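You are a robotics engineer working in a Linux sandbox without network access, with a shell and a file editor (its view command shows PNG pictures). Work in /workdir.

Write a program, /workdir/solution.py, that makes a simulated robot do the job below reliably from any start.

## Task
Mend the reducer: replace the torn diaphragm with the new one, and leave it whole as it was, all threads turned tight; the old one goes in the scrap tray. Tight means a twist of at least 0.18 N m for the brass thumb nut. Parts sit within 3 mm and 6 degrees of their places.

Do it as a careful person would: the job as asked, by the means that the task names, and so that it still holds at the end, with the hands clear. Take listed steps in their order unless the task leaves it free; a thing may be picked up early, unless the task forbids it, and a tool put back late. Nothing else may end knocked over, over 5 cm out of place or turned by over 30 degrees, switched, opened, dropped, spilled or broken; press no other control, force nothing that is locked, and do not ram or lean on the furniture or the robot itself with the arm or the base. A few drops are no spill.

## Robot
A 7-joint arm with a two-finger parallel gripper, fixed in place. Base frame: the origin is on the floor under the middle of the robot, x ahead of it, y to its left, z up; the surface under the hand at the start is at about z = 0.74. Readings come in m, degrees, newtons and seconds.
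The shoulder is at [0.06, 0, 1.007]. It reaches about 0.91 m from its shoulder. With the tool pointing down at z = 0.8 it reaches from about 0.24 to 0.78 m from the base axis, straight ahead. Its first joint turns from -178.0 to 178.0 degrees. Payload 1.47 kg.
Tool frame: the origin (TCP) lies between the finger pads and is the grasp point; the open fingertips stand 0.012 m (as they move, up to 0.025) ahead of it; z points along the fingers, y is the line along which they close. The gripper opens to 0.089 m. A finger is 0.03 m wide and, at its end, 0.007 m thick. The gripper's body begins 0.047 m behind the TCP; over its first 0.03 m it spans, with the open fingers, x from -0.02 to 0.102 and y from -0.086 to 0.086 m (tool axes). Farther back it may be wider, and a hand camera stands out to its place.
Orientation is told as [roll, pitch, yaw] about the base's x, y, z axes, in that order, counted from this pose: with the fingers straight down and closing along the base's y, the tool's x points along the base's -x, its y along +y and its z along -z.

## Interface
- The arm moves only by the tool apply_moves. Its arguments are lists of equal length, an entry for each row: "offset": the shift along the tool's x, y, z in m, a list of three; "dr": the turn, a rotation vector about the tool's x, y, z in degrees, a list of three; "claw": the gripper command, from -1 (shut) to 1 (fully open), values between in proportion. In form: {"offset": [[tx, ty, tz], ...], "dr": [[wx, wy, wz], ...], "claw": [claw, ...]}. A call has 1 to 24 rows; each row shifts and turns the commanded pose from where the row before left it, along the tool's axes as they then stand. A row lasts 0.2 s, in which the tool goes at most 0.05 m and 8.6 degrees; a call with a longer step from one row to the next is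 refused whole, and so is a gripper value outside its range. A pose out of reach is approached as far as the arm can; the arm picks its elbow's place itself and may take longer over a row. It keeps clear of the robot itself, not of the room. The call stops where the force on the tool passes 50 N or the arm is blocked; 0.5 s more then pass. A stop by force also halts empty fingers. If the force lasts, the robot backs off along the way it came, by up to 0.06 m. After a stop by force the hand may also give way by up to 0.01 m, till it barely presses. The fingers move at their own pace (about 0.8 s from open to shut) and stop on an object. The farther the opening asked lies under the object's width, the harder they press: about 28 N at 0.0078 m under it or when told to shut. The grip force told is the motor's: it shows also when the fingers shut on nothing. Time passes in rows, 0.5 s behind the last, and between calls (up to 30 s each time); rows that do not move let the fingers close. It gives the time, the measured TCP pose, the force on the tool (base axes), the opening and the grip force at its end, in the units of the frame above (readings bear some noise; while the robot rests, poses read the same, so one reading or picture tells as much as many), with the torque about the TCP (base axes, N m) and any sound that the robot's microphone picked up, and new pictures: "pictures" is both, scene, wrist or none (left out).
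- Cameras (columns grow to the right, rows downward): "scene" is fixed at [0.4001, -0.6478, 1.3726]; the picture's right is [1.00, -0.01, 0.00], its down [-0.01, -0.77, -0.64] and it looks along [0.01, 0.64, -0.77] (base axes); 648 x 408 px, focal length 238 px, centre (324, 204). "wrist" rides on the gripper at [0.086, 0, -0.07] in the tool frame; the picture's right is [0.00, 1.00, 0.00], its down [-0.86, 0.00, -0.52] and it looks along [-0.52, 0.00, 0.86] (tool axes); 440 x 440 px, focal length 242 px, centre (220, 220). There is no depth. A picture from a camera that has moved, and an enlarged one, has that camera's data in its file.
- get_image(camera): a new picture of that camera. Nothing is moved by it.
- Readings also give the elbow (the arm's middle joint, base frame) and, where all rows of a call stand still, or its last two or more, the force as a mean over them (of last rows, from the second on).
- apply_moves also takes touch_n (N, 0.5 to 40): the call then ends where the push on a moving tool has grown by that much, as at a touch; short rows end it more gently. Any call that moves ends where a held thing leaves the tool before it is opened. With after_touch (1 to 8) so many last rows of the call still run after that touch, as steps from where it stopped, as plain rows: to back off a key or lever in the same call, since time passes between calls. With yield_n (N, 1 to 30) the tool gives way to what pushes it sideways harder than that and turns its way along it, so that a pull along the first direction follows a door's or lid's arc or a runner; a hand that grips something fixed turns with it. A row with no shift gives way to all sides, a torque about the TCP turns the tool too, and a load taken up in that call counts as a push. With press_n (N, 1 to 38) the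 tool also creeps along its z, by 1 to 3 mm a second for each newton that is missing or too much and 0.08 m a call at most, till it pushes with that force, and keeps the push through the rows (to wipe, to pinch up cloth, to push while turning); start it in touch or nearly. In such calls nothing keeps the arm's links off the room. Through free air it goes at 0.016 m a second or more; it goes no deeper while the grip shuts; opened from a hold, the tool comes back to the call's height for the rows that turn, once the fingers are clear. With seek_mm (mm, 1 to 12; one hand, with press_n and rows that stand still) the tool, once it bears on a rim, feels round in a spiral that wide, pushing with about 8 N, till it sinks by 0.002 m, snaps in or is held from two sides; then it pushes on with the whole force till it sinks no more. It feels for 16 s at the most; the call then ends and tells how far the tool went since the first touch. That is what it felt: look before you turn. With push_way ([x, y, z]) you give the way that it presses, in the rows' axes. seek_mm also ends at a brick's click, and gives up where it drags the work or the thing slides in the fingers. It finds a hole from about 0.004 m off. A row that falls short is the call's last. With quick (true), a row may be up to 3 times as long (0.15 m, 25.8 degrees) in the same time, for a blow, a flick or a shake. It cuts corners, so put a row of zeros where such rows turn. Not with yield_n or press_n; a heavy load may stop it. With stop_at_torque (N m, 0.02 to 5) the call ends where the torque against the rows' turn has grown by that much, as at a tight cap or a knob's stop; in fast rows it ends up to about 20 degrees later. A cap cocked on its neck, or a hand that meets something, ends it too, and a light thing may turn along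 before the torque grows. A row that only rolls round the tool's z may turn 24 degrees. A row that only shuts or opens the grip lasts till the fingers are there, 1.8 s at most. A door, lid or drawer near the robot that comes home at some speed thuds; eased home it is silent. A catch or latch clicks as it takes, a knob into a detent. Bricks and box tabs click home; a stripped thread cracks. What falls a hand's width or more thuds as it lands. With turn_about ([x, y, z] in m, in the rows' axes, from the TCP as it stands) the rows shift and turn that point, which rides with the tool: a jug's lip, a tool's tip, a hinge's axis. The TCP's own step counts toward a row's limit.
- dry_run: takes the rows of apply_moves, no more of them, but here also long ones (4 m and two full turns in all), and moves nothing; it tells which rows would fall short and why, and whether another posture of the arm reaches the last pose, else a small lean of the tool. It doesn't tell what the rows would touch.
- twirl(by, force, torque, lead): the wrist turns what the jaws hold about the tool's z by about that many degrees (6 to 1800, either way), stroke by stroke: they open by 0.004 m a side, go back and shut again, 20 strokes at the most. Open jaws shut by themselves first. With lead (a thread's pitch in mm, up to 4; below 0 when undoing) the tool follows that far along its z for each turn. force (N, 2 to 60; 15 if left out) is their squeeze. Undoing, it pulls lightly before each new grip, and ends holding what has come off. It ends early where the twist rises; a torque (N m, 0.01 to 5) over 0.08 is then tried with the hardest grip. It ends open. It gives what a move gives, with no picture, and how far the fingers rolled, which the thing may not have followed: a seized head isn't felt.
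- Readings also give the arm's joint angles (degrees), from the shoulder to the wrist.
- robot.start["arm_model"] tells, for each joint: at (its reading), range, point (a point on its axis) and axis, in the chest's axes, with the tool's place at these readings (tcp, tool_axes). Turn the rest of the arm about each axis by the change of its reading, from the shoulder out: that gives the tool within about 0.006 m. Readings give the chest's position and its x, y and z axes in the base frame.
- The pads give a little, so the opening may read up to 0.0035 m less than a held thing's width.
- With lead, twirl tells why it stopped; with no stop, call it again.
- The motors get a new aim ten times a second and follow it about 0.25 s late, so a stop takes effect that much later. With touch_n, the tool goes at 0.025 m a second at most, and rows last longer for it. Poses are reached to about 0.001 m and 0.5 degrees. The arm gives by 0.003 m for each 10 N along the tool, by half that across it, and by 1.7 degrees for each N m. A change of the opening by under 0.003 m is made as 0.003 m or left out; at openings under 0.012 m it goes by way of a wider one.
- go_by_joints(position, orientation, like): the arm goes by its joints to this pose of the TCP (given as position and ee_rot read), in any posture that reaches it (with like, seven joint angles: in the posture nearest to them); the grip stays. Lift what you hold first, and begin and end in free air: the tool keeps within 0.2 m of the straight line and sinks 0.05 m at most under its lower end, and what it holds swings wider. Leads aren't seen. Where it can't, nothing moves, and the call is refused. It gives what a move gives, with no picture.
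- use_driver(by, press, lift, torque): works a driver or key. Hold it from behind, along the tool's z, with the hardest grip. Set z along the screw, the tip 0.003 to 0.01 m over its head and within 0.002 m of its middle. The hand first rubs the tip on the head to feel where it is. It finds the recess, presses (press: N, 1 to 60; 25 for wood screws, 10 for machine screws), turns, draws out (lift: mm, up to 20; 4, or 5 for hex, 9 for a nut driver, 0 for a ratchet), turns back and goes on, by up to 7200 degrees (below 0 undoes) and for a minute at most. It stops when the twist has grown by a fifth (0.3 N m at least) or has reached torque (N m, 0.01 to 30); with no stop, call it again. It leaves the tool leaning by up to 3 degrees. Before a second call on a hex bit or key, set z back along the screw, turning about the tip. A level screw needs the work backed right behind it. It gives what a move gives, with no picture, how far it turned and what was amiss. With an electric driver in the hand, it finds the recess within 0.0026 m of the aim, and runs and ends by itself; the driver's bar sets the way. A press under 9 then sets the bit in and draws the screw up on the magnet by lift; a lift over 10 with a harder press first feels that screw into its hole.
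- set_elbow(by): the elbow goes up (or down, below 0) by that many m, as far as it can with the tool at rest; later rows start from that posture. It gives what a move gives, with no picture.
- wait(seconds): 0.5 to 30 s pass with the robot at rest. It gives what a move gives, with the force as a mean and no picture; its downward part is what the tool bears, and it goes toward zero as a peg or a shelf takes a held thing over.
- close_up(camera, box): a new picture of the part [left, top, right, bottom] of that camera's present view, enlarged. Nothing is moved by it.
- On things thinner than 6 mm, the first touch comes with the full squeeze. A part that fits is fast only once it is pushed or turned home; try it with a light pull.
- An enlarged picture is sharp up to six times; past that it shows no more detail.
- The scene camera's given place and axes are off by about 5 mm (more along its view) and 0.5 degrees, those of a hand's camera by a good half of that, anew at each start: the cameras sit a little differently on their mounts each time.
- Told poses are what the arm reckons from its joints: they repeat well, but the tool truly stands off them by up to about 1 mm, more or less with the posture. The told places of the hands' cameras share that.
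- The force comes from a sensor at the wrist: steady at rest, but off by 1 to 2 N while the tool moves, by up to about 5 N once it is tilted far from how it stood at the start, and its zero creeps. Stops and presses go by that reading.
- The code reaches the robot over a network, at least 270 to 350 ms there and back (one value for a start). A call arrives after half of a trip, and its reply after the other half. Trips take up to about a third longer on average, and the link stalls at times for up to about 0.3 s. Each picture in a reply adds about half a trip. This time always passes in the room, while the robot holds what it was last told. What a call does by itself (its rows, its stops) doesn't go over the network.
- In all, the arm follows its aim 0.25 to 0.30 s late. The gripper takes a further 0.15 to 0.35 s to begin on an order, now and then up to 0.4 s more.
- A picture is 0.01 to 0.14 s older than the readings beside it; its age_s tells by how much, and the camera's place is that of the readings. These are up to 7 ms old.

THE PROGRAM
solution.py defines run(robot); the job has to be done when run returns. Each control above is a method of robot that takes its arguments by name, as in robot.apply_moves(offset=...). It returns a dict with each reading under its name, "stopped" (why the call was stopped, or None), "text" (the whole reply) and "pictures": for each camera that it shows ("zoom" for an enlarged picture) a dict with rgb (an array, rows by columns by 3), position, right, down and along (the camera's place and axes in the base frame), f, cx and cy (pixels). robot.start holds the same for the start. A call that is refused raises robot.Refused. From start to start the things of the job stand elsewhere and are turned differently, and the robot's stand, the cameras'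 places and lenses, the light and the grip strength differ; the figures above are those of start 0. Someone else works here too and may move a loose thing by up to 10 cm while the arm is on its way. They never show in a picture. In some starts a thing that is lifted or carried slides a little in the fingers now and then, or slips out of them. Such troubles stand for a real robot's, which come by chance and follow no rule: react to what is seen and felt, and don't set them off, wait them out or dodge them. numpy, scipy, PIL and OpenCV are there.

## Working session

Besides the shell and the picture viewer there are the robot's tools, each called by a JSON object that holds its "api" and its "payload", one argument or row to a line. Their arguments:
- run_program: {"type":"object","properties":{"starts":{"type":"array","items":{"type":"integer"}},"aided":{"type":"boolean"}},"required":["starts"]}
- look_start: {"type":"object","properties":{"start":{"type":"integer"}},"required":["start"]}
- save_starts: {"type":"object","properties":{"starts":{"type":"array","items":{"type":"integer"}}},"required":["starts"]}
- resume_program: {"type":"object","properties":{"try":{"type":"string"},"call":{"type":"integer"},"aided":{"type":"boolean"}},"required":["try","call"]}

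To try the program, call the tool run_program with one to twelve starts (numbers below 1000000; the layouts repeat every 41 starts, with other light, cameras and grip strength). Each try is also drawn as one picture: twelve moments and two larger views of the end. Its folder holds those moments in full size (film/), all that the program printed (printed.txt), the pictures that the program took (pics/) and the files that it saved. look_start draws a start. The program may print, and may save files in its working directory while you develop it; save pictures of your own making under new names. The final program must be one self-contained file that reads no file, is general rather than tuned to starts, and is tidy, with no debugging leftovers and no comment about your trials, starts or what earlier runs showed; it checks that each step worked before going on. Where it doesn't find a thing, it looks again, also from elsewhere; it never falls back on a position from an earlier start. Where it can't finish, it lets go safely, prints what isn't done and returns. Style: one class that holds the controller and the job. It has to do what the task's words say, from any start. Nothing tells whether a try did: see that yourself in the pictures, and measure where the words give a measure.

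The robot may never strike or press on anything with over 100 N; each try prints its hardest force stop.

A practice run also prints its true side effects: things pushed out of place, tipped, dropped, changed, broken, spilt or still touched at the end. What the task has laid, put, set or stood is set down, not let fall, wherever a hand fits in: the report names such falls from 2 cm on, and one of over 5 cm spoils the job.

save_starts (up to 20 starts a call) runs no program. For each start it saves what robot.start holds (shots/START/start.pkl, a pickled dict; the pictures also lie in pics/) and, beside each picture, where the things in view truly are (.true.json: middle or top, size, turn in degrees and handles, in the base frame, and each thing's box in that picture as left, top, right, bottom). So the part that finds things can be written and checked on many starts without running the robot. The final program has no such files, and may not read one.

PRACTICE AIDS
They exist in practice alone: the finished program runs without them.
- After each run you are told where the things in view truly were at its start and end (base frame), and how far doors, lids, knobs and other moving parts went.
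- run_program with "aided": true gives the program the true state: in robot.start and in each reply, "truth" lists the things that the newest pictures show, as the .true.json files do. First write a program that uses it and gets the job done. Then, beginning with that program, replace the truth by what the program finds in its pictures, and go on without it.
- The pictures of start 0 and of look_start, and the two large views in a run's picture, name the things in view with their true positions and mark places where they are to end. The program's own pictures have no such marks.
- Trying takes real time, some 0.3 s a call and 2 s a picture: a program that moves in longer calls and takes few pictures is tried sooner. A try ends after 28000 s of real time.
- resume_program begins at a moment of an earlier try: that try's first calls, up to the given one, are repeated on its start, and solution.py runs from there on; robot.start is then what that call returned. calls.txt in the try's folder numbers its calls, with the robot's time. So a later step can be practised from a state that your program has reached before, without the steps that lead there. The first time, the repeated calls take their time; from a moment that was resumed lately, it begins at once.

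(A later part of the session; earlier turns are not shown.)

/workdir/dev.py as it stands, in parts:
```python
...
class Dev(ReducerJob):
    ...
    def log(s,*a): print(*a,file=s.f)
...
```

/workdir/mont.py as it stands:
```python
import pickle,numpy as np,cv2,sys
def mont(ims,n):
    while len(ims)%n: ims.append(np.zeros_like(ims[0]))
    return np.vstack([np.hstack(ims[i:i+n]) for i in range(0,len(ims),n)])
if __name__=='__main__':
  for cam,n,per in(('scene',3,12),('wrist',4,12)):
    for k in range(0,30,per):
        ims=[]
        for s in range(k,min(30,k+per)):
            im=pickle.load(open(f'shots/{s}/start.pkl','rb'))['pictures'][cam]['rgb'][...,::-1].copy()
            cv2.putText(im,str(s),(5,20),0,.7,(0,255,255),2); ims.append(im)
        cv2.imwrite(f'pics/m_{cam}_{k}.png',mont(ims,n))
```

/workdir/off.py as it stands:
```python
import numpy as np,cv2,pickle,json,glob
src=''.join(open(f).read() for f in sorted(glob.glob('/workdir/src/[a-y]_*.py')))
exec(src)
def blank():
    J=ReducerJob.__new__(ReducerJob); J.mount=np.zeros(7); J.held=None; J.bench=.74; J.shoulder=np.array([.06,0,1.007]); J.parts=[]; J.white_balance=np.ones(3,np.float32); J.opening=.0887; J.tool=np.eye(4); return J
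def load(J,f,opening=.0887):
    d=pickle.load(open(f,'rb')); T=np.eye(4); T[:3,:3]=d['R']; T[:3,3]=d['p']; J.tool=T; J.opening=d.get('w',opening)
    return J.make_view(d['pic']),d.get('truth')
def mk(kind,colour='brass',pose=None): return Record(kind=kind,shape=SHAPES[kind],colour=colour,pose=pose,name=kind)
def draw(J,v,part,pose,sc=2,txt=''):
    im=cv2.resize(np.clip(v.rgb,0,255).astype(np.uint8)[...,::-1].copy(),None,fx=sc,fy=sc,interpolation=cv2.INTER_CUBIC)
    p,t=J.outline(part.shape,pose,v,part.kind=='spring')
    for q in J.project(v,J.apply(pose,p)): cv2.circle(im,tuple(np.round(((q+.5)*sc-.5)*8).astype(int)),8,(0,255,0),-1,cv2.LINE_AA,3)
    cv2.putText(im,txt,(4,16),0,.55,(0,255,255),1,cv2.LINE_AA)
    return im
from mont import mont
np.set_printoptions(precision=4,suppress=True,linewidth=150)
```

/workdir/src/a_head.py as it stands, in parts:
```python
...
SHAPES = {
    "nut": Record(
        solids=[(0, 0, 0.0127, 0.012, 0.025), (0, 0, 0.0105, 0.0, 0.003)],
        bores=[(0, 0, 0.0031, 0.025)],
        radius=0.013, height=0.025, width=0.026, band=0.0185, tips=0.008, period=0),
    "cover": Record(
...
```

```bash
cd /workdir && grep -h CAL runs/013*/log.txt; grep -v "^  M\|calibrate" runs/013_start2/log.txt | sed 's/ cpu[0-9.]*//; s/ttilt 0 //' | cut -c1-190; grep -A14 "pick<scrap" runs/013_start2/log.txt | head -16 | cut -c1-170
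```

```text
CAL True [0.4, 1.1, -4.5] [0.0, 0.2, 0.0] 0.3 base [537.4, -396.4, 740.8] r 0.621
CAL True [-1.2, -1.1, -5.0] [0.1, -0.1, -0.1] 0.2 base [660.6, -0.9, 739.1] r 0.601
CAL True [-2.7, -2.4, -7.5] [-0.1, -0.0, 0.0] 0.0 base [709.7, -0.0, 739.7] r 0.650
CAL True [-1.2, -1.1, -5.0] [0.1, -0.1, -0.1] 0.2 base [660.6, -0.9, 739.1] r 0.601
STEP remove_nut far thumb nut call 22 t 36.7
F22 measure nut sh 0.90 p[720.7, -0.8, 803.3] tilt 0.0 ERR [0.7, -0.8, -1.2] z[0.805, 0.83]
F23 measure nut sh 0.83 p[721.1, -0.9, 804.2] tilt 1.4 ERR [0.8, -0.9, -0.3] z[0.805, 0.83]
F24 measure nut sh 0.84 p[720.7, -0.9, 804.3] tilt 0.0 ERR [0.7, -0.9, -0.2] z[0.805, 0.83]
F25 check_grip nut sh 0.95 p[495.6, -116.1, 865.1] tilt 0.5 ERR [-0.2, -1.3, -0.4] ttilt 1 z[0.866, 0.891] band [-0.6, 0.6, 15.2] d [-0.4, 0.6, 0.4] rot [0.1, 0.1, 0.0]
F26 measure nut sh 0.92 p[496.2, -115.9, 738.4] tilt 0.0 ERR [0.4, -0.8, -1.1] z[0.74, 0.765]
F27 measure nut sh 0.88 p[495.5, -116.2, 740.2] tilt 1.5 ERR [0.1, -1.1, 0.7] z[0.74, 0.765]
F28 measure nut sh 0.87 p[496.1, -116.1, 740.3] tilt 0.0 ERR [0.4, -1.0, 0.8] z[0.74, 0.765]
STEP remove_nut left thumb nut call 120 t 205.7
F29 measure nut sh 0.87 p[630.7, 50.8, 803.4] tilt 0.0 ERR [0.6, -1.2, -1.1] z[0.805, 0.83]
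F30 measure nut sh 0.80 p[631.0, 51.4, 803.9] tilt 1.7 ERR [0.6, -0.9, -0.6] z[0.805, 0.83]
F31 measure nut sh 0.80 p[630.6, 51.0, 804.0] tilt 0.0 ERR [0.5, -1.0, -0.5] z[0.805, 0.83]
F32 check_grip nut sh 0.94 p[500.7, 124.4, 866.0] tilt 0.9 ERR [0.3, -0.7, -0.5] z[0.867, 0.892] band [-1.3, 0.8, 14.5] d [-0.7, 0.8, -0.1] rot [0.1, 1.0, -0.0]
F33 measure nut sh 0.93 p[501.5, 124.6, 738.6] tilt 0.0 ERR [0.4, -0.5, -0.9] z[0.74, 0.765]
F34 measure nut sh 0.92 p[501.3, 124.4, 740.0] tilt 0.7 ERR [0.3, -0.6, 0.5] z[0.74, 0.765]
F35 measure nut sh 0.92 p[501.6, 124.5, 740.0] tilt 0.0 ERR [0.4, -0.6, 0.5] z[0.74, 0.765]
STEP remove_nut right thumb nut call 267 t 438.4
F36 measure nut sh 0.89 p[630.5, -52.5, 803.3] tilt 0.0 ERR [0.6, -0.4, -1.2] z[0.805, 0.83]
F37 measure nut sh 0.78 p[630.8, -53.0, 804.0] tilt 1.4 ERR [0.6, -0.8, -0.5] z[0.805, 0.83]
F38 measure nut sh 0.71 p[630.4, -52.9, 803.9] tilt 0.0 ERR [0.5, -0.8, -0.6] z[0.805, 0.83]
F39 check_grip nut sh 0.94 p[545.5, -166.7, 865.5] tilt 0.8 ERR [0.5, -0.5, -1.0] ttilt 1 z[0.866, 0.892] band [-0.8, 0.1, 15.4] d [-0.3, 0.1, 0.4] rot [0.1, 0.7, -0.0]
F40 measure nut sh 0.96 p[546.2, -165.0, 738.2] tilt 0.0 ERR [0.5, -0.9, -1.3] z[0.74, 0.765]
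F41 measure nut sh 0.91 p[545.6, -164.9, 740.0] tilt 1.5 ERR [0.2, -1.0, 0.5] z[0.74, 0.765]
F42 measure nut sh 0.92 p[546.2, -165.1, 740.0] tilt 0.0 ERR [0.5, -1.0, 0.5] z[0.74, 0.765]
STEP remove cover call 376 t 617.2
F43 measure cover sh 0.77 p[660.6, -0.8, 799.8] tilt 0.0 ERR [0.4, -0.8, 0.3] yaw 0.1 z[0.8, 0.855]
F44 measure cover sh 0.72 p[660.7, -0.8, 800.5] tilt 0.4 ERR [0.3, -0.8, 1.1] yaw 0.0 z[0.8, 0.855]
F45 measure cover sh 0.68 p[660.6, -0.8, 800.7] tilt 0.0 ERR [0.4, -0.8, 1.2] yaw 0.1 z[0.8, 0.855]
F46 check_grip cover sh 0.67 p[460.3, 4.0, 866.3] tilt 0.4 ERR [0.3, -0.0, 1.7] yaw 0.2 z[0.865, 0.92] band [-0.0, 0.2, 12.7] d [-0.0, 0.2, 0.2] rot [0.1, -0.3, -0.0]
F47 measure cover sh 0.86 p[460.5, 4.2, 739.6] tilt 0.0 ERR [0.3, 0.1, 0.1] yaw -0.3 z[0.74, 0.795]
F48 measure cover sh 0.83 p[460.6, 4.2, 739.8] tilt 0.3 ERR [0.2, 0.1, 0.4] yaw -0.3 z[0.74, 0.795]
F49 measure cover sh 0.78 p[460.5, 4.2, 740.0] tilt 0.0 ERR [0.3, 0.1, 0.5] yaw -0.3 z[0.74, 0.795]
STEP remove spring call 418 t 696.2
F50 measure spring sh 0.88 p[659.0, -0.9, 808.6] tilt 0.0 ERR [0.0, 0.1, -1.4] z[0.81, 0.84]
F51 measure spring sh 0.79 p[659.1, -1.4, 809.6] tilt 0.6 ERR [0.1, -0.2, -0.4] z[0.81, 0.84]
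F52 measure spring sh 0.61 p[658.9, -1.2, 809.5] tilt 0.0 ERR [-0.1, -0.2, -0.5] z[0.81, 0.84]
F53 check_grip spring sh 0.99 p[545.5, 188.6, 866.6] tilt 0.1 ERR [0.3, -0.5, -0.4] z[0.867, 0.897] band [-0.7, 0.6, 13.7] d [-0.5, 0.6, -0.2] rot [0.0, -0.0, 0.0]
F54 measure spring sh 0.94 p[545.7, 189.6, 739.2] tilt 0.0 ERR [0.5, -0.6, -0.8] z[0.74, 0.77]
F55 measure spring sh 0.94 p[545.6, 189.6, 739.8] tilt 0.2 ERR [0.5, -0.6, -0.2] z[0.74, 0.77]
F56 measure spring sh 0.94 p[545.7, 189.6, 739.9] tilt 0.0 ERR [0.5, -0.6, -0.1] z[0.74, 0.77]
STEP remove spring seat call 457 t 754.7
F57 measure seat sh 0.91 p[660.1, -1.0, 800.4] tilt 0.0 ERR [0.1, -1.0, -1.1] z[0.801, 0.816]
F58 measure seat sh 0.83 p[660.5, -1.2, 801.5] tilt 2.0 ERR [0.3, -1.1, 0.0] z[0.801, 0.816]
F59 measure seat sh 0.81 p[660.2, -1.1, 800.9] tilt 0.0 ERR [0.2, -1.1, -0.6] z[0.801, 0.816]
F60 check_grip seat sh 0.87 p[416.5, -121.0, 866.1] tilt 1.7 ERR [0.6, -0.8, 0.6] z[0.866, 0.881] band [-0.5, 0.4, 22.0] d [-0.1, 0.4, 0.1] rot [-0.0, 1.5, 0.0]
F61 measure seat sh 0.80 p[414.8, -120.7, 739.7] tilt 0.0 ERR [1.0, -0.4, 0.2] z[0.74, 0.755]
F62 measure seat sh 0.83 p[414.8, -120.7, 740.1] tilt 0.3 ERR [1.0, -0.4, 0.6] z[0.74, 0.755]
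F63 measure seat sh 0.83 p[414.8, -120.7, 740.1] tilt 0.0 ERR [1.0, -0.4, 0.6] z[0.74, 0.755]
STEP scrap torn diaphragm call 535 t 865.7
F64 measure diaphragm sh 0.61 p[659.9, -0.8, 797.5] tilt 0.0 ERR [0.7, -0.7, -0.5] yaw 0.3 z[0.798, 0.82]
F65 measure diaphragm sh 0.59 p[659.8, -1.0, 796.9] tilt 0.5 ERR [0.6, -1.0, -1.1] yaw 0.3 z[0.798, 0.82]
F66 measure diaphragm sh 0.56 p[659.8, -1.0, 796.8] tilt 0.0 ERR [0.6, -0.9, -1.2] yaw 0.3 z[0.798, 0.82]
SETBACK the torn diaphragm is stuck call 557
END t 958.4
  M556 t897 pick<scrap p[0.6601, -0.0005, 0.83] r[0.2, -0.2, 179.6] F[-1.7, 0.9, 2.4] Mz0.06 w0.0137 g28 STOP stopped in row 4: the force on the tool changed by as much a
  M557 t898 check_load<pick p[0.6601, -0.0008, 0.8291] r[0.2, -0.3, 179.6] F[-2.3, 1.3, 2.1] Mz-0.14 w0.0137 g28  
SETBACK the torn diaphragm is stuck call 557
  M558 t900 feel<lower p[0.66, -0.0008, 0.8286] r[0.2, -0.3, 179.6] F[-1.9, 1.4, 1.3] Mz-0.11 w0.0137 g28  
  M559 t901 lower<withdraw p[0.6601, -0.0008, 0.8281] r[0.2, -0.1, 179.6] F[0.2, 0.8, -0.9] Mz-0.07 w0.0137 g28 STOP stopped in row 3: the force on the tool changed by as
  M560 t902 check_load<lower p[0.6602, -0.0008, 0.8279] r[0.2, -0.3, 179.6] F[-1.0, 1.5, -0.8] Mz-0.11 w0.0137 g28  
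  M561 t904 lower<withdraw p[0.6602, -0.0008, 0.8276] r[0.1, -0.4, 179.6] F[0.0, 0.9, -1.1] Mz0.04 w0.0137 g28 STOP stopped in row 4: the force on the tool changed by as 
  M562 t905 check_load<lower p[0.6601, -0.0008, 0.8277] r[0.1, -0.1, 179.6] F[-0.9, 1.5, -0.4] Mz-0.12 w0.0137 g28  
  M563 t907 lower<withdraw p[0.6602, -0.0008, 0.8274] r[0.1, -0.2, 179.6] F[0.5, 1.1, -1.0] Mz-0.02 w0.0137 g28 STOP stopped in row 3: the force on the tool changed by as
  M564 t908 check_load<lower p[0.6603, -0.0009, 0.8273] r[0.0, -0.3, 179.6] F[-1.4, 1.9, -1.1] Mz-0.02 w0.0137 g28  
  M565 t909 lower<withdraw p[0.6602, -0.0009, 0.8273] r[0.0, -0.2, 179.6] F[-0.2, 0.8, -0.5] Mz0.00 w0.0137 g28 STOP stopped in row 3: the force on the tool changed by as
  M566 t911 check_load<lower p[0.6603, -0.0009, 0.8273] r[0.0, -0.3, 179.6] F[-1.4, 1.8, -1.3] Mz0.00 w0.0137 g28  
  M567 t912 lower<withdraw p[0.6602, -0.0009, 0.8273] r[0.0, -0.2, 179.6] F[-0.1, 0.9, -0.5] Mz-0.01 w0.0137 g28 STOP stopped in row 3: the force on the tool changed by a
  M568 t913 check_load<lower p[0.6603, -0.0009, 0.8272] r[0.0, -0.3, 179.6] F[-1.1, 1.7, -0.8] Mz-0.01 w0.0137 g28  
  M569 t915 lower<withdraw p[0.6602, -0.0009, 0.8272] r[0.0, -0.2, 179.6] F[0.1, 0.9, -0.4] Mz-0.01 w0.0137 g28 STOP stopped in row 3: the force on the tool changed by as
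```

```bash
cd /workdir && cat > L.sh <<'E'
#!/bin/bash
# L.sh rundir from to : log lines between call numbers
awk -v a=$2 -v b=$3 '/^  M[0-9]/{n=substr($1,2)+0} n>=a && n<=b' /workdir/runs/$1/log.txt | sed 's/ cpu[0-9.]*//; s/ttilt 0 //; s/STOP stopped in row \([0-9]*\): the force on.*/TOUCH\1/; s/STOP stopped in row \([0-9]*\): the torque.*/TORQ\1/; s/, /,/g; s/^  //; s/0\././g' | cut -c1-${4:-170}
E
chmod +x L.sh; ./L.sh 013_start2 549 557; echo; grep "STEP\|SETB" runs/013_start3/log.txt runs/013_start0/log.txt -h; grep -B5 -A2 "pick<scrap" runs/013_start[03]/log.txt -h | cut -c1-130
```

```text
M549 t888 reach_down<pick p[.659,-.0005,.8265] r[-.1,-.4,179.9] F[.4,-.3,-.4] Mz-.01 w.0230 g0  
M550 t889 settle<reach_down p[.6593,-.0017,.8262] r[.1,.3,179.9] F[.6,-.4,-.6] Mz.00 w.0230 g0  
M551 t890 settle<reach_down p[.661,-.0013,.8268] r[.0,-.4,179.9] F[.3,-.7,-.6] Mz-.01 w.0230 g0  
M552 t892 settle<reach_down p[.6593,-.0006,.8266] r[.1,.3,179.9] F[.4,-.5,-.6] Mz-.01 w.0230 g0  
M553 t893 settle<reach_down p[.6594,-.0007,.8259] r[-.3,.0,18.0] F[-1.4,-.5,2.8] Mz-.01 w.0230 g0  
M554 t894 settle<reach_down p[.6599,-.0012,.826] r[.4,-.1,179.4] F[.3,-.6,-.6] Mz-.01 w.0230 g0  
M555 t895 grip<pick p[.6604,-.0008,.8261] r[.3,-.1,179.9] F[-.8,1.1,-.1] Mz.26 w.0137 g28  
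M556 t897 pick<scrap p[.6601,-.0005,.83] r[.2,-.2,179.6] F[-1.7,.9,2.4] Mz.06 w.0137 g28 TOUCH4
M557 t898 check_load<pick p[.6601,-.0008,.8291] r[.2,-.3,179.6] F[-2.3,1.3,2.1] Mz-.14 w.0137 g28  
SETBACK the torn diaphragm is stuck call 557

STEP remove_nut far thumb nut call 22 t 36.9
STEP remove_nut left thumb nut call 219 t 389.7
STEP remove_nut right thumb nut call 318 t 558.2
STEP remove cover call 413 t 721.0
STEP remove spring call 450 t 794.3
STEP remove spring seat call 480 t 842.6
STEP scrap torn diaphragm call 522 t 908.2
STEP refit new diaphragm call 557 t 968.3
SETBACK the new diaphragm does not go into its place call 1239
STEP remove_nut far thumb nut call 22 t 35.9
STEP remove_nut left thumb nut call 123 t 203.7
SETBACK the left thumb nut slipped out of the fingers call 193
STEP remove_nut right thumb nut call 248 t 423.2
STEP remove cover call 391 t 650.1
STEP remove spring call 433 t 729.5
SETBACK something is in the way under the spring call 492
STEP remove spring seat call 512 t 858.5
SETBACK the spring seat slipped out of the fingers call 526
STEP scrap torn diaphragm call 560 t 935.4
SETBACK the torn diaphragm is stuck call 578
  M572 t959 settle<reach_down p[0.5353, -0.3939, 0.8615] r[-0.3, 7.9, 140.5] F[0.6, -0.2, 0.6] Mz0.02 w0.0231 g0  
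  M573 t960 settle<reach_down p[0.534, -0.394, 0.8612] r[0.1, 8.2, 140.1] F[0.4, 0.2, 0.8] Mz0.01 w0.0231 g0  
  M574 t962 reach_down<pick p[0.5344, -0.3949, 0.8301] r[-0.2, 7.9, 140.4] F[0.3, -0.4, 0.3] Mz0.02 w0.0231 g0  
  M575 t964 settle<reach_down p[0.5345, -0.3946, 0.8297] r[-0.1, 7.9, 140.4] F[0.4, -0.2, 0.2] Mz0.02 w0.0231 g0  
  M576 t965 grip<pick p[0.5354, -0.3942, 0.8297] r[-0.1, 8.0, 140.6] F[2.3, -0.2, 0.4] Mz0.14 w0.0136 g28  
  M577 t967 pick<scrap p[0.5336, -0.3931, 0.8428] r[0.0, 7.3, 140.5] F[-2.0, 3.4, 1.2] Mz-0.02 w0.0139 g27 STOP stopped in row 6: 
  M578 t968 check_load<pick p[0.5337, -0.3932, 0.8424] r[0.1, 7.6, 140.5] F[-2.8, 4.1, 1.7] Mz0.01 w0.0139 g28  
SETBACK the torn diaphragm is stuck call 578
--
  M536 t931 reach_down<pick p[0.7013, 0.0003, 0.83] r[0.0, 20.1, -180.0] F[-1.0, 0.1, -1.0] Mz-0.01 w0.0228 g0  
  M537 t932 settle<reach_down p[0.7018, -0.0007, 0.8305] r[0.0, 20.1, -180.0] F[-0.8, 0.0, -0.9] Mz-0.02 w0.0228 g0  
  M538 t933 settle<reach_down p[0.7003, -0.0007, 0.8305] r[0.0, 20.1, -180.0] F[-0.8, -0.3, -0.7] Mz0.01 w0.0228 g0  
  M539 t934 settle<reach_down p[0.7015, 0.0001, 0.8303] r[0.0, 20.1, -180.0] F[-0.9, -0.4, -0.7] Mz0.01 w0.0228 g0  
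  M540 t935 grip<pick p[0.7022, 0.0, 0.8307] r[0.4, 19.8, -179.9] F[1.6, -0.6, -1.1] Mz-0.03 w0.0136 g28  
  M541 t937 pick<scrap p[0.7014, 0.0008, 0.8571] r[0.0, 19.6, 179.6] F[-0.4, -0.4, -1.5] Mz0.01 w0.0140 g28  
  M542 t939 travel<find_tray p[0.7013, 0.0008, 0.9011] r[-0.1, 19.6, 179.5] F[-0.7, -0.2, -1.6] Mz-0.01 w0.0140 g28  
  M543 t942 travel<find_tray p[0.6692, -0.1776, 0.9926] r[0.0, 20.3, 164.3] F[-0.5, -0.4, -1.2] Mz0.02 w0.0140 g28  
```

```bash
cd /workdir && ./L.sh 013_start2 27 42; echo ...; ./L.sh 013_start2 100 160
```

```text
M28 t46 travel<straddle p[.7206,-.0003,.8911] r[.0,.1,179.7] F[.1,.2,.0] Mz.00 w.0351 g0  
M29 t47 travel<straddle p[.7207,-.0003,.8909] r[.0,.1,-179.8] F[.1,.2,.1] Mz-.01 w.0320 g0  
M30 t48 travel<straddle p[.7211,-.0012,.8622] r[-.4,.0,179.7] F[.2,.0,-.2] Mz.00 w.0320 g0  
M31 t50 settle<reach_down p[.7203,-.0014,.8625] r[.3,-.2,179.7] F[.0,-.2,.0] Mz.00 w.0320 g0  
M32 t51 settle<reach_down p[.7209,-.0006,.8619] r[.0,.2,-179.8] F[.1,.1,-.2] Mz-.01 w.0320 g0  
M33 t53 reach_down<straddle p[.7202,-.0001,.8377] r[.0,.2,179.8] F[.2,.3,.1] Mz-.01 w.0320 g0  
M34 t54 settle<reach_down p[.7202,-.0009,.8372] r[-.1,-.6,-179.8] F[.2,-.1,-.1] Mz.01 w.0320 g0  
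M35 t55 settle<reach_down p[.7216,-.0011,.8373] r[.0,.1,179.7] F[.1,.1,-.2] Mz-.01 w.0320 g0  
M36 t56 settle<reach_down p[.7201,-.0011,.8373] r[.0,.1,179.7] F[-.1,.0,-.1] Mz.00 w.0320 g0  
M37 t57 settle<reach_down p[.721,-.0,.8377] r[.0,.1,-179.8] F[-.2,.1,-.1] Mz-.01 w.0320 g0  
M38 t58 settle<reach_down p[.72,-.0011,.8371] r[.0,.1,-179.8] F[-.1,.1,.1] Mz.00 w.0320 g0  
M39 t60 swing<regrip p[.7205,-.0012,.8367] r[.1,.0,44.4] F[.1,.1,.0] Mz.00 w.0320 g0  
M40 t62 settle<regrip p[.7203,-.0012,.8377] r[.1,.0,45.1] F[.0,-.1,-.1] Mz-.01 w.0320 g0  
M41 t63 settle<regrip p[.7213,-.0002,.8365] r[-.3,.1,45.2] F[-.1,.1,-.4] Mz.01 w.0320 g0  
M42 t64 settle<regrip p[.7201,-.001,.8376] r[.1,.0,44.6] F[.1,.3,-.2] Mz.00 w.0320 g0  
...
M101 t176 travel<park p[.433,-.0994,.9] r[-.1,.0,165.3] F[.2,.0,-.8] Mz-.01 w.0250 g28  
M103 t178 travel<park p[.4329,-.0994,.8997] r[-.1,.0,165.3] F[.3,.0,-.8] Mz-.01 w.0250 g27  
M105 t180 travel<set_down p[.496,-.1158,.8988] r[-.1,.5,164.8] F[.2,.0,-.8] Mz.00 w.0250 g28  
F25 check_grip nut sh .95 p[495.6,-116.1,865.1] tilt .5 ERR [-.2,-1.3,-.4] ttilt 1 z[.866,.891] band [-.6,.6,15.2] d [-.4,.6,.4] rot [.1,.1,.0]
M107 t186 set_down<park p[.496,-.1158,.7786] r[.2,.2,164.8] F[.1,.1,-.8] Mz-.01 w.0250 g28  
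M108 t187 feel<lower p[.4959,-.1159,.7791] r[.2,.2,164.8] F[.2,-.1,-.6] Mz.00 w.0250 g28  
M109 t190 lower<set_down p[.4957,-.1161,.7731] r[.2,.2,164.8] F[.2,.2,.3] Mz.00 w.0250 g29 TOUCH8
M110 t191 check_load<lower p[.4957,-.1161,.7731] r[.2,.2,164.8] F[.2,.2,.2] Mz-.01 w.0250 g28  
M111 t193 lower<set_down p[.4958,-.116,.7731] r[.2,.2,164.8] F[.1,.2,.4] Mz.00 w.0250 g28 TOUCH2
M112 t194 check_load<lower p[.4958,-.116,.7731] r[.2,.2,164.8] F[-.1,.2,.3] Mz.00 w.0250 g28  
M113 t195 lower<set_down p[.4959,-.1161,.7731] r[.2,.3,164.8] F[-.4,.3,2.6] Mz.00 w.0250 g28  
M114 t197 release<set_down p[.496,-.1159,.772] r[.3,.0,164.7] F[.1,-.2,-.1] Mz-.01 w.0347 g0  
M115 t199 travel<measure p[.4956,-.1163,.8909] r[.3,.1,164.7] F[.0,.1,-.3] Mz-.01 w.0347 g0  
M116 t201 travel<measure p[.4527,-.105,.8951] r[.0,19.9,165.2] F[.0,.0,-.2] Mz-.01 w.0889 g0  
F26 measure nut sh .92 p[496.2,-115.9,738.4] tilt .0 ERR [.4,-.8,-1.1] z[.74,.765]
M118 t204 travel<measure p[.4956,-.1169,.8908] r[-.1,-.2,165.3] F[.0,-.2,.0] Mz-.01 w.0351 g0  
M119 t206 travel<measure p[.4966,-.1156,.8043] r[.2,.0,165.3] F[-.1,-.3,.0] Mz.00 w.0351 g0  
F27 measure nut sh .88 p[495.5,-116.2,74.2] tilt 1.5 ERR [.1,-1.1,.7] z[.74,.765]
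F28 measure nut sh .87 p[496.1,-116.1,74.3] tilt .0 ERR [.4,-1.0,.8] z[.74,.765]
STEP remove_nut left thumb nut call 120 t 205.7
M121 t208 travel<measure p[.4968,-.1162,.8921] r[.2,.1,165.3] F[.1,-.3,-.3] Mz-.01 w.0351 g0  
M122 t211 travel<measure p[.5871,.047,.9211] r[-.2,2.0,-175.4] F[-.1,-.2,-.2] Mz.01 w.0889 g0  
F29 measure nut sh .87 p[63.7,5.8,803.4] tilt .0 ERR [.6,-1.2,-1.1] z[.805,.83]
M124 t213 travel<measure p[.6304,.0501,.8907] r[.1,-.1,-175.0] F[.0,.0,.0] Mz-.01 w.0355 g0  
M125 t215 travel<measure p[.6307,.0521,.8688] r[.1,-.1,-175.0] F[.1,-.2,.3] Mz.00 w.0355 g0  
F30 measure nut sh .80 p[631.0,51.4,803.9] tilt 1.7 ERR [.6,-.9,-.6] z[.805,.83]
F31 measure nut sh .80 p[63.6,51.0,804.0] tilt .0 ERR [.5,-1.0,-.5] z[.805,.83]
M127 t217 travel<straddle p[.6305,.0519,.8917] r[.1,.0,-174.9] F[.2,-.1,-.3] Mz-.01 w.0355 g0  
M128 t218 travel<straddle p[.631,.051,.8912] r[.1,-.1,-174.4] F[.1,-.1,-.2] Mz-.01 w.0324 g0  
M129 t219 travel<straddle p[.6303,.0503,.8619] r[-.1,.4,-175.0] F[.2,.0,.3] Mz-.01 w.0324 g0  
M130 t220 settle<reach_down p[.631,.051,.8614] r[.1,-.1,-175.0] F[.3,-.1,.0] Mz-.01 w.0324 g0  
M131 t222 settle<reach_down p[.6307,.0513,.8626] r[.1,.0,-175.0] F[.3,.1,.1] Mz-.02 w.0324 g0  
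M132 t223 settle<reach_down p[.6298,.0507,.8612] r[-.3,-.3,-174.9] F[.1,-.1,-.1] Mz.00 w.0324 g0  
M133 t224 settle<reach_down p[.6307,.051,.8625] r[.1,.0,-175.0] F[.2,-.2,-.1] Mz-.01 w.0324 g0  
M134 t225 settle<reach_down p[.6307,.0513,.8613] r[.1,-.1,-174.9] F[.0,-.1,-.1] Mz-.01 w.0324 g0  
M135 t227 reach_down<straddle p[.6308,.051,.837] r[-.1,.4,-175.0] F[.2,-.3,.0] Mz.00 w.0324 g0  
M136 t228 settle<reach_down p[.6311,.0511,.8373] r[.1,.0,-175.0] F[.2,-.3,-.3] Mz.00 w.0324 g0  
M137 t229 settle<reach_down p[.6298,.0511,.837] r[-.3,-.3,-174.4] F[.3,-.1,-.3] Mz.00 w.0324 g0  
M138 t230 settle<reach_down p[.6313,.0506,.8371] r[.1,.0,-175.0] F[-.1,.0,-.1] Mz-.01 w.0324 g0  
M139 t231 settle<reach_down p[.6297,.0509,.8369] r[.1,.0,-174.9] F[.0,.0,.0] Mz-.01 w.0324 g0  
M140 t232 settle<reach_down p[.6307,.0518,.837] r[.1,.0,-174.9] F[.0,-.1,.0] Mz-.01 w.0324 g0  
M141 t235 swing<regrip p[.6304,.0515,.8373] r[-.2,-.3,49.7] F[.0,-.2,-.2] Mz-.01 w.0324 g0  
M142 t236 settle<regrip p[.6312,.0507,.8375] r[-.1,.2,5.4] F[.1,.0,-.3] Mz-.01 w.0324 g0  
M143 t237 settle<regrip p[.6296,.0511,.8366] r[.4,.0,49.9] F[.4,.0,-.4] Mz.00 w.0324 g0  
M144 t238 settle<regrip p[.6312,.0508,.8376] r[-.1,.2,5.4] F[.1,-.2,-.2] Mz-.01 w.0324 g0  
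M145 t239 settle<regrip p[.6306,.0519,.8365] r[-.2,-.3,49.9] F[.1,-.2,-.1] Mz-.01 w.0324 g0  
M146 t240 settle<regrip p[.6303,.0504,.8374] r[-.1,.2,5.4] F[.2,-.2,.0] Mz.00 w.0324 g0  
M147 t242 grip<regrip p[.6301,.0506,.8376] r[.4,.0,5.4] F[-1.7,1.0,.3] Mz.00 w.0254 g27  
M148 t245 swing<turn_nut p[.63,.0515,.8382] r[.0,.1,-39.6] F[2.0,2.4,-2.1] Mz-.03 w.0254 g28  
M149 t247 comes_off<unscrew p[.6301,.0515,.8382] r[-.1,.3,-39.6] F[.1,.7,-.4] Mz.02 w.0254 g28 TOUCH5
M150 t248 check_load<comes_off p[.6301,.0516,.8382] r[-.1,.3,-39.7] F[-1.4,1.7,.2] Mz-.02 w.0254 g28  
M151 t250 release<regrip p[.6304,.0503,.8386] r[-.2,.3,-39.7] F[.1,.0,-.2] Mz-.01 w.0320 g0  
M152 t253 swing<regrip p[.6307,.0501,.8382] r[.2,-.1,49.6] F[.3,-.1,-.3] Mz.00 w.0320 g0  
M153 t254 settle<regrip p[.63,.0514,.838] r[-.3,.0,5.4] F[.1,.0,-.3] Mz.00 w.0320 g0  
M154 t255 settle<regrip p[.6308,.0502,.8383] r[.2,-.1,5.4] F[.3,.0,.1] Mz.00 w.0320 g0  
M155 t256 settle<regrip p[.63,.0513,.8372] r[.2,-.1,49.9] F[.4,.0,-.2] Mz.00 w.0320 g0  
M156 t257 settle<regrip p[.6311,.0514,.8374] r[-.2,.5,49.9] F[.1,-.1,-.4] Mz.00 w.0320 g0  
M157 t258 settle<regrip p[.6299,.0504,.8382] r[.2,-.2,5.0] F[.3,.1,-.3] Mz-.01 w.0320 g0  
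M158 t260 grip<regrip p[.63,.0505,.8383] r[.2,-.2,5.2] F[-.1,.1,-.1] Mz-.01 w.0254 g28  
M159 t263 swing<turn_nut p[.6299,.0515,.839] r[.0,.0,-39.7] F[-.7,2.4,-2.8] Mz-.02 w.0254 g28  
M160 t265 release<regrip p[.6307,.0506,.8412] r[.0,.0,-39.7] F[.4,-.2,-.1] Mz-.01 w.0328 g0  
```

```bash
cd /workdir && sed -i 's#s/0\\././g#s/\\([^0-9]\\)0\\./\\1./g#' L.sh && ./L.sh 013_start3 557 600 | grep -v "travel\|reach_down"; grep check_grip runs/013_start3/log.txt | tail -9 | cut -c1-200
```

```text
F74 measure diaphragm sh .76 p[751.3,177.4,739.3] tilt .0 ERR [-.1,.6,-.7] yaw -.2 z[.74,.762]
F75 measure diaphragm sh .74 p[751.3,177.4,739.1] tilt .4 ERR [-.0,.6,-.8] yaw -.2 z[.74,.762]
F76 measure diaphragm sh .75 p[751.3,177.4,739.2] tilt .0 ERR [-.1,.6,-.8] yaw -.2 z[.74,.762]
M572 t993 grip<pick p[.7499,.1773,.7701] r[-.4,4.1,-165.7] F[-.2,-.6,-.9] Mz-.01 w.0115 g27  
M573 t995 pick<refit p[.7497,.1772,.7972] r[-.4,4.1,-165.7] F[-.2,-.6,-1.7] Mz-.01 w.0097 g29  
F77 check_grip diaphragm sh .33 p[708.2,-3.1,867.6] tilt .4 ERR [-1.8,-2.4,-.4] yaw -.1 z[.868,.891] band [-.1,3.1,17.5] d [-.2,3.1,-.5] rot [-.0,.2,.4]
M577 t1003 insert<refit p[.7096,.0028,.8469] r[-.2,3.9,168.9] F[.0,-.3,-1.0] Mz-.01 w.0097 g28  
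F78 check_grip diaphragm sh .34 p[710.2,.5,816.9] tilt .8 ERR [-.8,-2.6,-.2] yaw -.2 z[.816,.839] band [-.3,2.2,17.0] d [-.2,-.9,-.5] rot [-.0,.7,.1]
M579 t1004 settle<insert p[.7105,.0021,.8446] r[-.2,3.2,168.9] F[-.6,-.2,-1.5] Mz-.01 w.0097 g28  
M580 t1005 settle<insert p[.7088,.0024,.8455] r[-.1,3.2,169.4] F[-.3,-.6,-1.3] Mz-.01 w.0097 g28  
M581 t1006 settle<insert p[.7093,.0014,.8439] r[-.9,3.1,169.3] F[-.5,-.5,-1.6] Mz-.01 w.0097 g28  
M582 t1007 settle<insert p[.7097,.0026,.8449] r[-.1,3.2,169.3] F[-.3,-.5,-1.5] Mz.00 w.0097 g28  
M583 t1008 settle<insert p[.7095,.0017,.8448] r[-.6,3.1,169.1] F[-.4,.1,-1.5] Mz-.01 w.0097 g28  
M584 t1010 feel<lower p[.7096,.0021,.8447] r[-.5,3.2,169.1] F[-.5,-.1,-1.4] Mz.00 w.0097 g28  
M585 t1012 lower<insert p[.7098,.0024,.8406] r[-.6,3.3,169.1] F[.0,.1,-.8] Mz.02 w.0097 g28  
M586 t1013 lower<insert p[.7098,.003,.8396] r[-.6,3.2,169.1] F[-.7,.0,-.5] Mz.03 w.0097 g27 TOUCH4
M587 t1015 check_load<lower p[.7098,.003,.8395] r[-.6,3.2,169.1] F[-.8,-.3,-.8] Mz.02 w.0097 g28  
M588 t1016 lower<insert p[.7098,.003,.8395] r[-.6,3.2,169.1] F[-1.0,-.1,-1.0] Mz.01 w.0097 g28 TOUCH3
M589 t1017 check_load<lower p[.7098,.0031,.8395] r[-.5,3.2,169.1] F[-.8,-.4,-.9] Mz.01 w.0097 g28  
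M590 t1019 lower<insert p[.7098,.0031,.8394] r[-.5,3.2,169.1] F[-.8,-.4,-1.3] Mz.01 w.0097 g28 TOUCH3
M591 t1020 check_load<lower p[.7098,.0031,.8394] r[-.5,3.2,169.1] F[-.6,-.4,-1.2] Mz.00 w.0097 g28  
M592 t1021 lower<insert p[.7098,.0031,.8393] r[-.5,3.2,169.1] F[-1.0,-.4,-1.0] Mz.00 w.0097 g28 TOUCH3
M593 t1023 check_load<lower p[.7098,.0031,.8392] r[-.5,3.2,169.1] F[-.5,-.4,-1.4] Mz.00 w.0097 g28  
M594 t1024 lower<insert p[.7098,.0031,.8391] r[-.5,3.2,169.1] F[-.9,-.5,-1.0] Mz.00 w.0097 g28 TOUCH3
M595 t1025 check_load<lower p[.7098,.0031,.8391] r[-.5,3.2,169.1] F[-.6,-.4,-1.3] Mz.02 w.0097 g28  
M596 t1027 lower<insert p[.7099,.0028,.8392] r[-.5,3.2,169.1] F[-.8,-.6,-1.4] Mz.01 w.0097 g28 TOUCH3
M597 t1028 check_load<lower p[.7098,.0028,.8392] r[-.5,3.2,169.1] F[-.7,-.3,-1.4] Mz.00 w.0097 g28  
M598 t1030 lower<insert p[.7099,.0028,.8391] r[-.5,3.2,169.1] F[-.5,-.1,-1.2] Mz.00 w.0097 g28 TOUCH3
M599 t1031 check_load<lower p[.7098,.0028,.839] r[-.5,3.2,169.1] F[-.7,-.2,-1.3] Mz.01 w.0097 g28  
M600 t1032 lower<insert p[.7099,.0028,.8389] r[-.5,3.2,169.1] F[-.8,-.4,-1.1] Mz.00 w.0097 g28 TOUCH3
F94 check_grip diaphragm sh 0.34 p[710.3, -0.2, 816.0] tilt 0.6 ERR [-0.2, 2.9, -0.0] yaw 0.0 ttilt 0 z[0.816, 0.838] cpu0.1 band [-0.7, -2.7, 15.2] d [-0.4, -0.2, -0.3] rot [0.1, 0.6, -0.2]
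F95 check_grip diaphragm sh 0.34 p[708.7, -0.0, 814.2] tilt 0.6 ERR [-0.6, 3.1, 0.3] yaw -0.1 ttilt 1 z[0.813, 0.837] cpu0.0 band [-0.5, -2.7, 15.4] d [0.2, -0.0, 0.2] rot [0.0, -0.4, 0.1]
F96 check_grip diaphragm sh 0.34 p[709.4, 0.2, 815.4] tilt 0.4 ERR [-1.1, 2.4, -0.7] yaw 0.2 ttilt 0 z[0.815, 0.838] cpu0.1 band [-1.1, -2.3, 15.1] d [-0.6, 0.4, -0.3] rot [0.0, 0.3, -0.3]
F97 check_grip diaphragm sh 0.33 p[710.0, -1.0, 815.6] tilt 0.5 ERR [-0.5, 3.0, -0.4] yaw 0.4 ttilt 0 z[0.815, 0.838] cpu0.1 band [-0.6, -2.4, 15.0] d [0.5, -0.1, -0.1] rot [-0.1, 0.3, -0.2]
F98 check_grip diaphragm sh 0.32 p[711.5, -0.4, 813.7] tilt 1.4 ERR [0.4, 2.7, -0.2] yaw -0.4 ttilt 0 z[0.813, 0.837] cpu0.1 band [0.8, -2.8, 15.5] d [1.4, -0.4, 0.5] rot [-0.1, -1.4, 0.2]
F99 check_grip diaphragm sh 0.32 p[707.1, 0.4, 816.1] tilt 1.3 ERR [-0.7, 2.4, -0.1] yaw -0.3 ttilt 1 z[0.814, 0.839] cpu0.1 band [-0.6, -2.5, 14.8] d [-1.4, 0.2, -0.7] rot [-0.0, 1.3, -0.4]
F100 check_grip diaphragm sh 0.34 p[710.4, 0.3, 815.5] tilt 0.2 ERR [-0.0, 2.4, 0.5] yaw 0.2 ttilt 0 z[0.815, 0.838] cpu0.1 band [-0.4, -2.3, 15.1] d [0.2, 0.3, 0.3] rot [0.1, 0.1, 0.0]
F101 check_grip diaphragm sh 0.31 p[708.9, -0.8, 815.0] tilt 0.2 ERR [-0.6, 2.2, -0.0] yaw 0.4 ttilt 0 z[0.814, 0.837] cpu0.1 band [-0.3, -2.3, 15.1] d [0.1, -0.0, 0.0] rot [0.0, 0.2, -0.3]
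F102 check_grip diaphragm sh 0.32 p[708.3, 1.3, 814.6] tilt 0.5 ERR [-0.1, 3.4, 0.7] yaw 0.4 ttilt 0 z[0.814, 0.836] cpu0.1 band [-0.2, -2.6, 14.7] d [0.1, -0.2, -0.4] rot [-0.1, -0.7, 0.1]
```

```bash
cd /workdir && ./L.sh 013_start0 187 206 | grep -v "settle"; echo; ./L.sh 013_start0 486 500 | grep -v settle; echo; ./L.sh 013_start0 522 536 | grep -v settle;  grep check_grip runs/013_start0/log.txt | cut -c1-200
```

```text
M187 t323 swing<regrip p[.5527,-.3384,.8451] r[.2,-.1,10.4] F[.1,.3,-.3] Mz.00 w.0323 g0  
M189 t326 grip<regrip p[.5523,-.3381,.8441] r[-.3,.0,10.5] F[-.2,1.0,-.3] Mz.00 w.0252 g28  
M190 t329 swing<turn_nut p[.5526,-.3399,.8468] r[.0,-.3,-79.4] F[.2,-.5,-.4] Mz.01 w.0252 g28  
M191 t331 comes_off<unscrew p[.5526,-.3382,.8514] r[.0,-.2,-79.4] F[.3,.0,-.9] Mz.01 w.0252 g28  
M192 t333 travel<park p[.5526,-.3381,.9016] r[.0,-.3,-79.4] F[.1,.0,-.1] Mz.01 w.0000 g21 STOP stopped in row 4: the held thing left the tool; the commande 
M193 t335 check_load<travel p[.5526,-.3382,.9015] r[-.1,-.2,-79.4] F[-.1,.2,-.2] Mz.01 w.0000 g21  
SETBACK the left thumb nut slipped out of the fingers call 193
M194 t339 travel<measure p[.5165,-.3131,.9852] r[-.1,20.0,145.2] F[.0,-.1,.1] Mz.03 w.0887 g0  
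F32 measure nut sh .36 p[552.9,-324.0,878.3] tilt .0 ERR [-8.1,11.4,67.8] z[.81,.835]
NOCOLOUR left thumb nut
M196 t341 travel<locate p[.5221,-.3175,.9751] r[-.1,20.0,145.9] F[.1,-.3,.2] Mz.03 w.0887 g0  
M198 t343 travel<measure p[.513,-.3119,.8961] r[.3,20.2,145.5] F[.2,-.3,-.3] Mz.04 w.0887 g0  
F33 measure nut sh .32 p[551.1,-337.9,750.8] tilt .0 ERR [-1.6,-1.0,-59.7] z[.81,.835]
M200 t345 travel<measure p[.5501,-.3382,.8927] r[.1,-.1,145.4] F[.1,.1,-.2] Mz.01 w.0347 g0  
M201 t348 travel<measure p[.5507,-.3408,.8278] r[1.7,.7,144.8] F[-16.1,7.5,35.8] Mz-.16 w.0371 g6  
F34 measure nut sh .30 p[551.0,-337.2,741.1] tilt 1.4 ERR [-1.9,-.7,-69.4] z[.81,.835]
F35 measure nut sh .30 p[551.0,-337.6,741.3] tilt .0 ERR [-1.8,-.8,-69.2] z[.81,.835]
M203 t350 travel<straddle p[.5504,-.3393,.8711] r[-.2,.1,145.4] F[.3,.2,-.1] Mz.01 w.0347 g0  
M204 t352 travel<straddle p[.5537,-.3393,.893] r[-.1,.1,145.4] F[.3,.2,.2] Mz.01 w.0316 g0  
M205 t353 travel<straddle p[.5522,-.338,.8636] r[.1,-.2,145.9] F[.2,.6,.1] Mz.02 w.0316 g0  

M486 t818 check_load<lower p[.3292,-.4689,.7908] r[.9,3.6,121.9] F[.6,-.1,.2] Mz.00 w.0275 g28  
M487 t820 lower<set_down p[.3292,-.4689,.7908] r[.9,3.6,121.9] F[.4,-.1,.6] Mz.00 w.0275 g28 TOUCH4
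M488 t821 check_load<lower p[.3291,-.469,.7908] r[.9,3.6,121.9] F[.7,-.1,.4] Mz.00 w.0275 g28  
M489 t823 lower<set_down p[.3291,-.4691,.7908] r[.9,3.6,121.9] F[.5,-.2,.5] Mz.00 w.0275 g28 TOUCH3
M490 t824 check_load<lower p[.329,-.4691,.7908] r[.9,3.6,121.9] F[.2,.0,.4] Mz.01 w.0275 g28  
M491 t826 lower<set_down p[.329,-.4683,.7908] r[.8,3.6,121.9] F[.4,-.2,.5] Mz.01 w.0275 g28 TOUCH4
M492 t827 check_load<lower p[.3289,-.4685,.7908] r[.9,3.6,121.9] F[.7,-.1,.6] Mz.01 w.0275 g28  
SETBACK something is in the way under the spring call 492
M493 t830 travel<park p[.3296,-.4683,.9003] r[.9,3.6,122.0] F[.4,-.5,-.1] Mz.00 w.0275 g28  
M494 t832 travel<park p[.2379,-.3482,.9001] r[.0,.2,117.2] F[.5,-.2,.2] Mz.00 w.0275 g28  
M496 t833 travel<park p[.2383,-.3486,.9] r[.0,.1,116.7] F[.6,-.3,-.1] Mz.01 w.0275 g28  
M498 t835 travel<park p[.238,-.349,.9] r[-.2,-.3,117.2] F[.3,.0,-.2] Mz.00 w.0275 g28  
M500 t837 travel<set_down p[.2675,-.4066,.9001] r[.4,-.1,117.2] F[.3,-.3,.1] Mz.00 w.0275 g28  
F58 check_grip spring sh .97 p[267.2,-406.6,868.0] tilt .3 ERR [-.2,.4,1.0] z[.867,.897] band [-.0,.1,14.1] d [-.3,-.1,-.1] rot [-.0,-.1,-.0]

M522 t875 grip<pick p[.5365,-.3951,.8281] r[.2,.1,140.3] F[.6,-.1,.5] Mz.02 w.0367 g28  
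M523 t876 pick<remove p[.5367,-.3948,.8479] r[.2,.1,140.3] F[.5,-.1,.2] Mz.00 w.0367 g28  
M524 t878 travel<park p[.5363,-.3951,.8952] r[.2,.1,140.3] F[.5,-.3,.0] Mz.01 w.0367 g28  
M525 t880 travel<park p[.4132,-.2297,.8947] r[-.3,.4,150.8] F[.0,-.1,.4] Mz.00 w.0000 g20 STOP stopped in row 8: the held thing left the tool; the commande EXTRA {'heard'
M526 t882 check_load<travel p[.4132,-.2296,.8948] r[-.3,.4,150.8] F[.6,-.2,.3] Mz.01 w.0000 g20  
SETBACK the spring seat slipped out of the fingers call 526
M527 t883 travel<measure p[.3758,-.2057,.9798] r[.0,20.0,147.2] F[.6,-.6,.3] Mz.02 w.0887 g0  
F65 measure seat sh .22 p[413.5,-245.5,877.5] tilt .0 
NOCOLOUR spring seat
M529 t885 travel<locate p[.3824,-.2091,.975] r[.0,19.8,146.8] F[.3,-.3,.3] Mz.02 w.0887 g0  
M531 t888 travel<measure p[.4643,-.263,.8961] r[.1,20.1,146.9] F[.2,-.7,.3] Mz.04 w.0887 g0  
F66 measure seat sh .82 p[499.9,-284.5,740.3] tilt .0 ERR [-.4,.3,.8] z[.74,.755]
M533 t890 travel<measure p[.5,-.2838,.8934] r[.0,.1,147.2] F[.5,-.1,.1] Mz.01 w.0459 g0  
M534 t892 travel<measure p[.4998,-.2842,.7954] r[.0,.1,147.2] F[.6,-.4,.5] Mz.01 w.0459 g0  
F67 measure seat sh .84 p[499.6,-284.7,740.1] tilt .5 ERR [-.4,.1,.6] z[.74,.755]
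F68 measure seat sh .82 p[499.7,-284.7,740.1] tilt .0 ERR [-.4,.1,.6] z[.74,.755]
M536 t896 reach_down<pick p[.4996,-.2848,.7668] r[.0,.1,147.2] F[.5,-.1,.2] Mz.01 w.0459 g0  
F25 check_grip nut sh 0.93 p[337.1, -366.0, 868.1] tilt 0.7 ERR [-0.0, 0.1, 0.6] ttilt 0 z[0.867, 0.892] cpu0.0 band [-0.6, 0.2, 14.6] d [-0.7, 0.2, -0.0] rot [-0.0, 0.6, 0.0]
F36 check_grip nut sh 0.92 p[340.1, -439.8, 869.2] tilt 2.9 ERR [-3.5, -0.4, -2.3] ttilt 2 z[0.871, 0.897] cpu0.0 band [-3.7, 0.3, 12.6] d [-3.5, 0.3, -2.0] rot [-0.0, 2.6, 0.0]
F43 check_grip nut sh 0.92 p[276.8, -307.1, 868.5] tilt 2.8 ERR [-0.7, -0.2, 1.0] ttilt 3 z[0.867, 0.894] cpu0.0 band [-0.1, 0.5, 13.7] d [-0.6, 0.5, -0.3] rot [0.0, 2.7, 0.0]
F50 check_grip cover sh 0.74 p[392.4, -256.8, 867.7] tilt 0.3 ERR [0.2, 0.5, 2.2] yaw 0.4 ttilt 0 z[0.865, 0.921] cpu0.1 band [-0.8, -0.1, 11.5] d [-0.2, -0.1, -0.1] rot [-0.2, 0.1, -0.2]
F57 check_grip spring sh 0.98 p[291.8, -458.3, 868.0] tilt 0.2 ERR [-0.6, 0.1, 1.0] ttilt 0 z[0.867, 0.897] cpu0.1 band [0.3, 0.2, 14.2] d [0.0, 0.2, 0.1] rot [-0.1, -0.3, 0.0]
F58 check_grip spring sh 0.97 p[267.2, -406.6, 868.0] tilt 0.3 ERR [-0.2, 0.4, 1.0] ttilt 0 z[0.867, 0.897] cpu0.1 band [-0.0, 0.1, 14.1] d [-0.3, -0.1, -0.1] rot [-0.0, -0.1, -0.0]
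F69 check_grip seat sh 0.92 p[456.4, -136.1, 869.3] tilt 1.8 ERR [-0.8, -0.3, 0.8] ttilt 0 z[0.869, 0.884] cpu0.0 band [-0.6, -0.0, 21.7] d [-0.4, -0.0, -0.3] rot [0.0, 1.9, -0.0]
```

```bash
cd /workdir && cat >> off.py <<'E'
def loadF(run,k):
    d=pickle.load(open(f'/workdir/runs/{run}/F{k:03d}.pkl','rb')); vs=[]
    for v in d['views']:
        v=Record(**v); v.rgb=cv2.imdecode(v.rgb,1).astype(np.float32)/.8
        if v.load: v.load=(SHAPES[d['kind']] if abs(v.load[0]['height']-SHAPES[d['kind']].height)<1e-4 else Record(**v.load[0]),v.load[1])
        vs.append(v)
    d['views']=vs; d['part']=mk(d['kind'],d['colour'],d['pose']); return Record(**d)
E
cat > v.py <<'E'
import sys
from off import *
J=blank(); ims=[]; sc=float(sys.argv[1]); n=int(sys.argv[2])
for a in sys.argv[3:]:
    if not a.isdigit(): run_=a; continue
    d=loadF(run_,int(a))
    for v in d.views: ims.append(draw(J,v,d.part,d.pose,sc,f'{run_[9:]} F{a} {d.share:.2f}'))
cv2.imwrite('pics/a.png',mont(ims,n))
E
python3 v.py 1.2 3 013_start3 76 77 78 66 ; ./L.sh 013_start0 447 466; grep "M525" runs/013_start0/log.txt; grep check_grip runs/013_start3/log.txt | head -8 | tail -2
```

```text
M447 t750 pick<remove p[.5373,-.3956,.8784] r[.4,-.2,140.5] F[.3,-.1,-.1] Mz.03 w.0279 g28  
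M448 t752 travel<park p[.5371,-.3957,.9007] r[.4,-.2,140.5] F[.5,-.4,-.1] Mz.02 w.0279 g28  
M449 t755 travel<park p[.396,-.1239,.8984] r[.1,.3,159.6] F[.5,-.4,-.2] Mz.03 w.0279 g28  
M451 t756 travel<park p[.3967,-.1196,.8996] r[-.2,.1,160.4] F[.4,-.6,-.1] Mz.03 w.0279 g28  
M453 t760 travel<park p[.2849,-.4437,.9003] r[.2,-.1,116.9] F[.8,.0,.1] Mz.02 w.0279 g28  
M455 t762 travel<set_down p[.2919,-.458,.9002] r[.2,.0,116.8] F[.5,-.4,-.2] Mz.01 w.0279 g28  EXTRA {'out of reach,approached as far as the arm can': 'row 1 (row 1: joint
F57 check_grip spring sh .98 p[291.8,-458.3,868.0] tilt .2 ERR [-.6,.1,1.0] z[.867,.897] band [.3,.2,14.2] d [.0,.2,.1] rot [-.1,-.3,.0]
M457 t768 set_down<park p[.3265,-.4693,.8553] r[.6,3.3,121.5] F[.3,-.3,.2] Mz.02 w.0279 g28  
M458 t770 set_down<park p[.3315,-.4709,.8495] r[.7,3.5,121.9] F[.7,-.1,-.2] Mz.01 w.0279 g28  
M459 t771 feel<lower p[.3314,-.4709,.8495] r[.8,3.5,121.9] F[.5,.0,-.1] Mz.00 w.0279 g28  
M460 t773 lower<set_down p[.3315,-.4696,.8408] r[.8,3.5,121.9] F[.4,-.5,-.1] Mz.02 w.0279 g28  
M461 t776 lower<set_down p[.3309,-.4699,.833] r[.8,3.5,121.9] F[.1,-.4,-.4] Mz.02 w.0279 g28  
M462 t779 lower<set_down p[.3309,-.4693,.8249] r[.7,3.5,121.9] F[.9,-.4,-.2] Mz.01 w.0279 g28  
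M463 t781 lower<set_down p[.3297,-.4695,.8164] r[.7,3.5,121.9] F[.5,-.4,.2] Mz.02 w.0279 g28  
M464 t784 lower<set_down p[.3302,-.4691,.8086] r[.9,3.6,122.0] F[.2,-.3,.3] Mz.02 w.0279 g28  
M465 t786 lower<set_down p[.3302,-.469,.8009] r[.9,3.6,121.9] F[.5,-.3,.1] Mz.02 w.0279 g28  
M466 t789 lower<set_down p[.3297,-.4691,.7928] r[.9,3.7,121.9] F[.5,-.1,.0] Mz.00 w.0275 g29  
  M525 t880 travel<park p[0.4132, -0.2297, 0.8947] r[-0.3, 0.4, 150.8] F[0.0, -0.1, 0.4] Mz0.00 w0.0000 g20 STOP stopped in row 8: the held thing left the tool; the commande EXTRA {'heard': 'thud'}
F70 check_grip diaphragm sh 0.74 p[802.6, -225.7, 866.9] tilt 1.3 ERR [-0.5, 0.6, -0.8] yaw -0.1 ttilt 1 z[0.867, 0.892] cpu0.1 band [0.3, -0.1, 21.7] d [1.3, -0.1, 0.3] rot [0.1, 1.5, -0.1]
F77 check_grip diaphragm sh 0.33 p[708.2, -3.1, 867.6] tilt 0.4 ERR [-1.8, -2.4, -0.4] yaw -0.1 ttilt 0 z[0.868, 0.891] cpu0.0 band [-0.1, 3.1, 17.5] d [-0.2, 3.1, -0.5] rot [-0.0, 0.2, 0.4]
```

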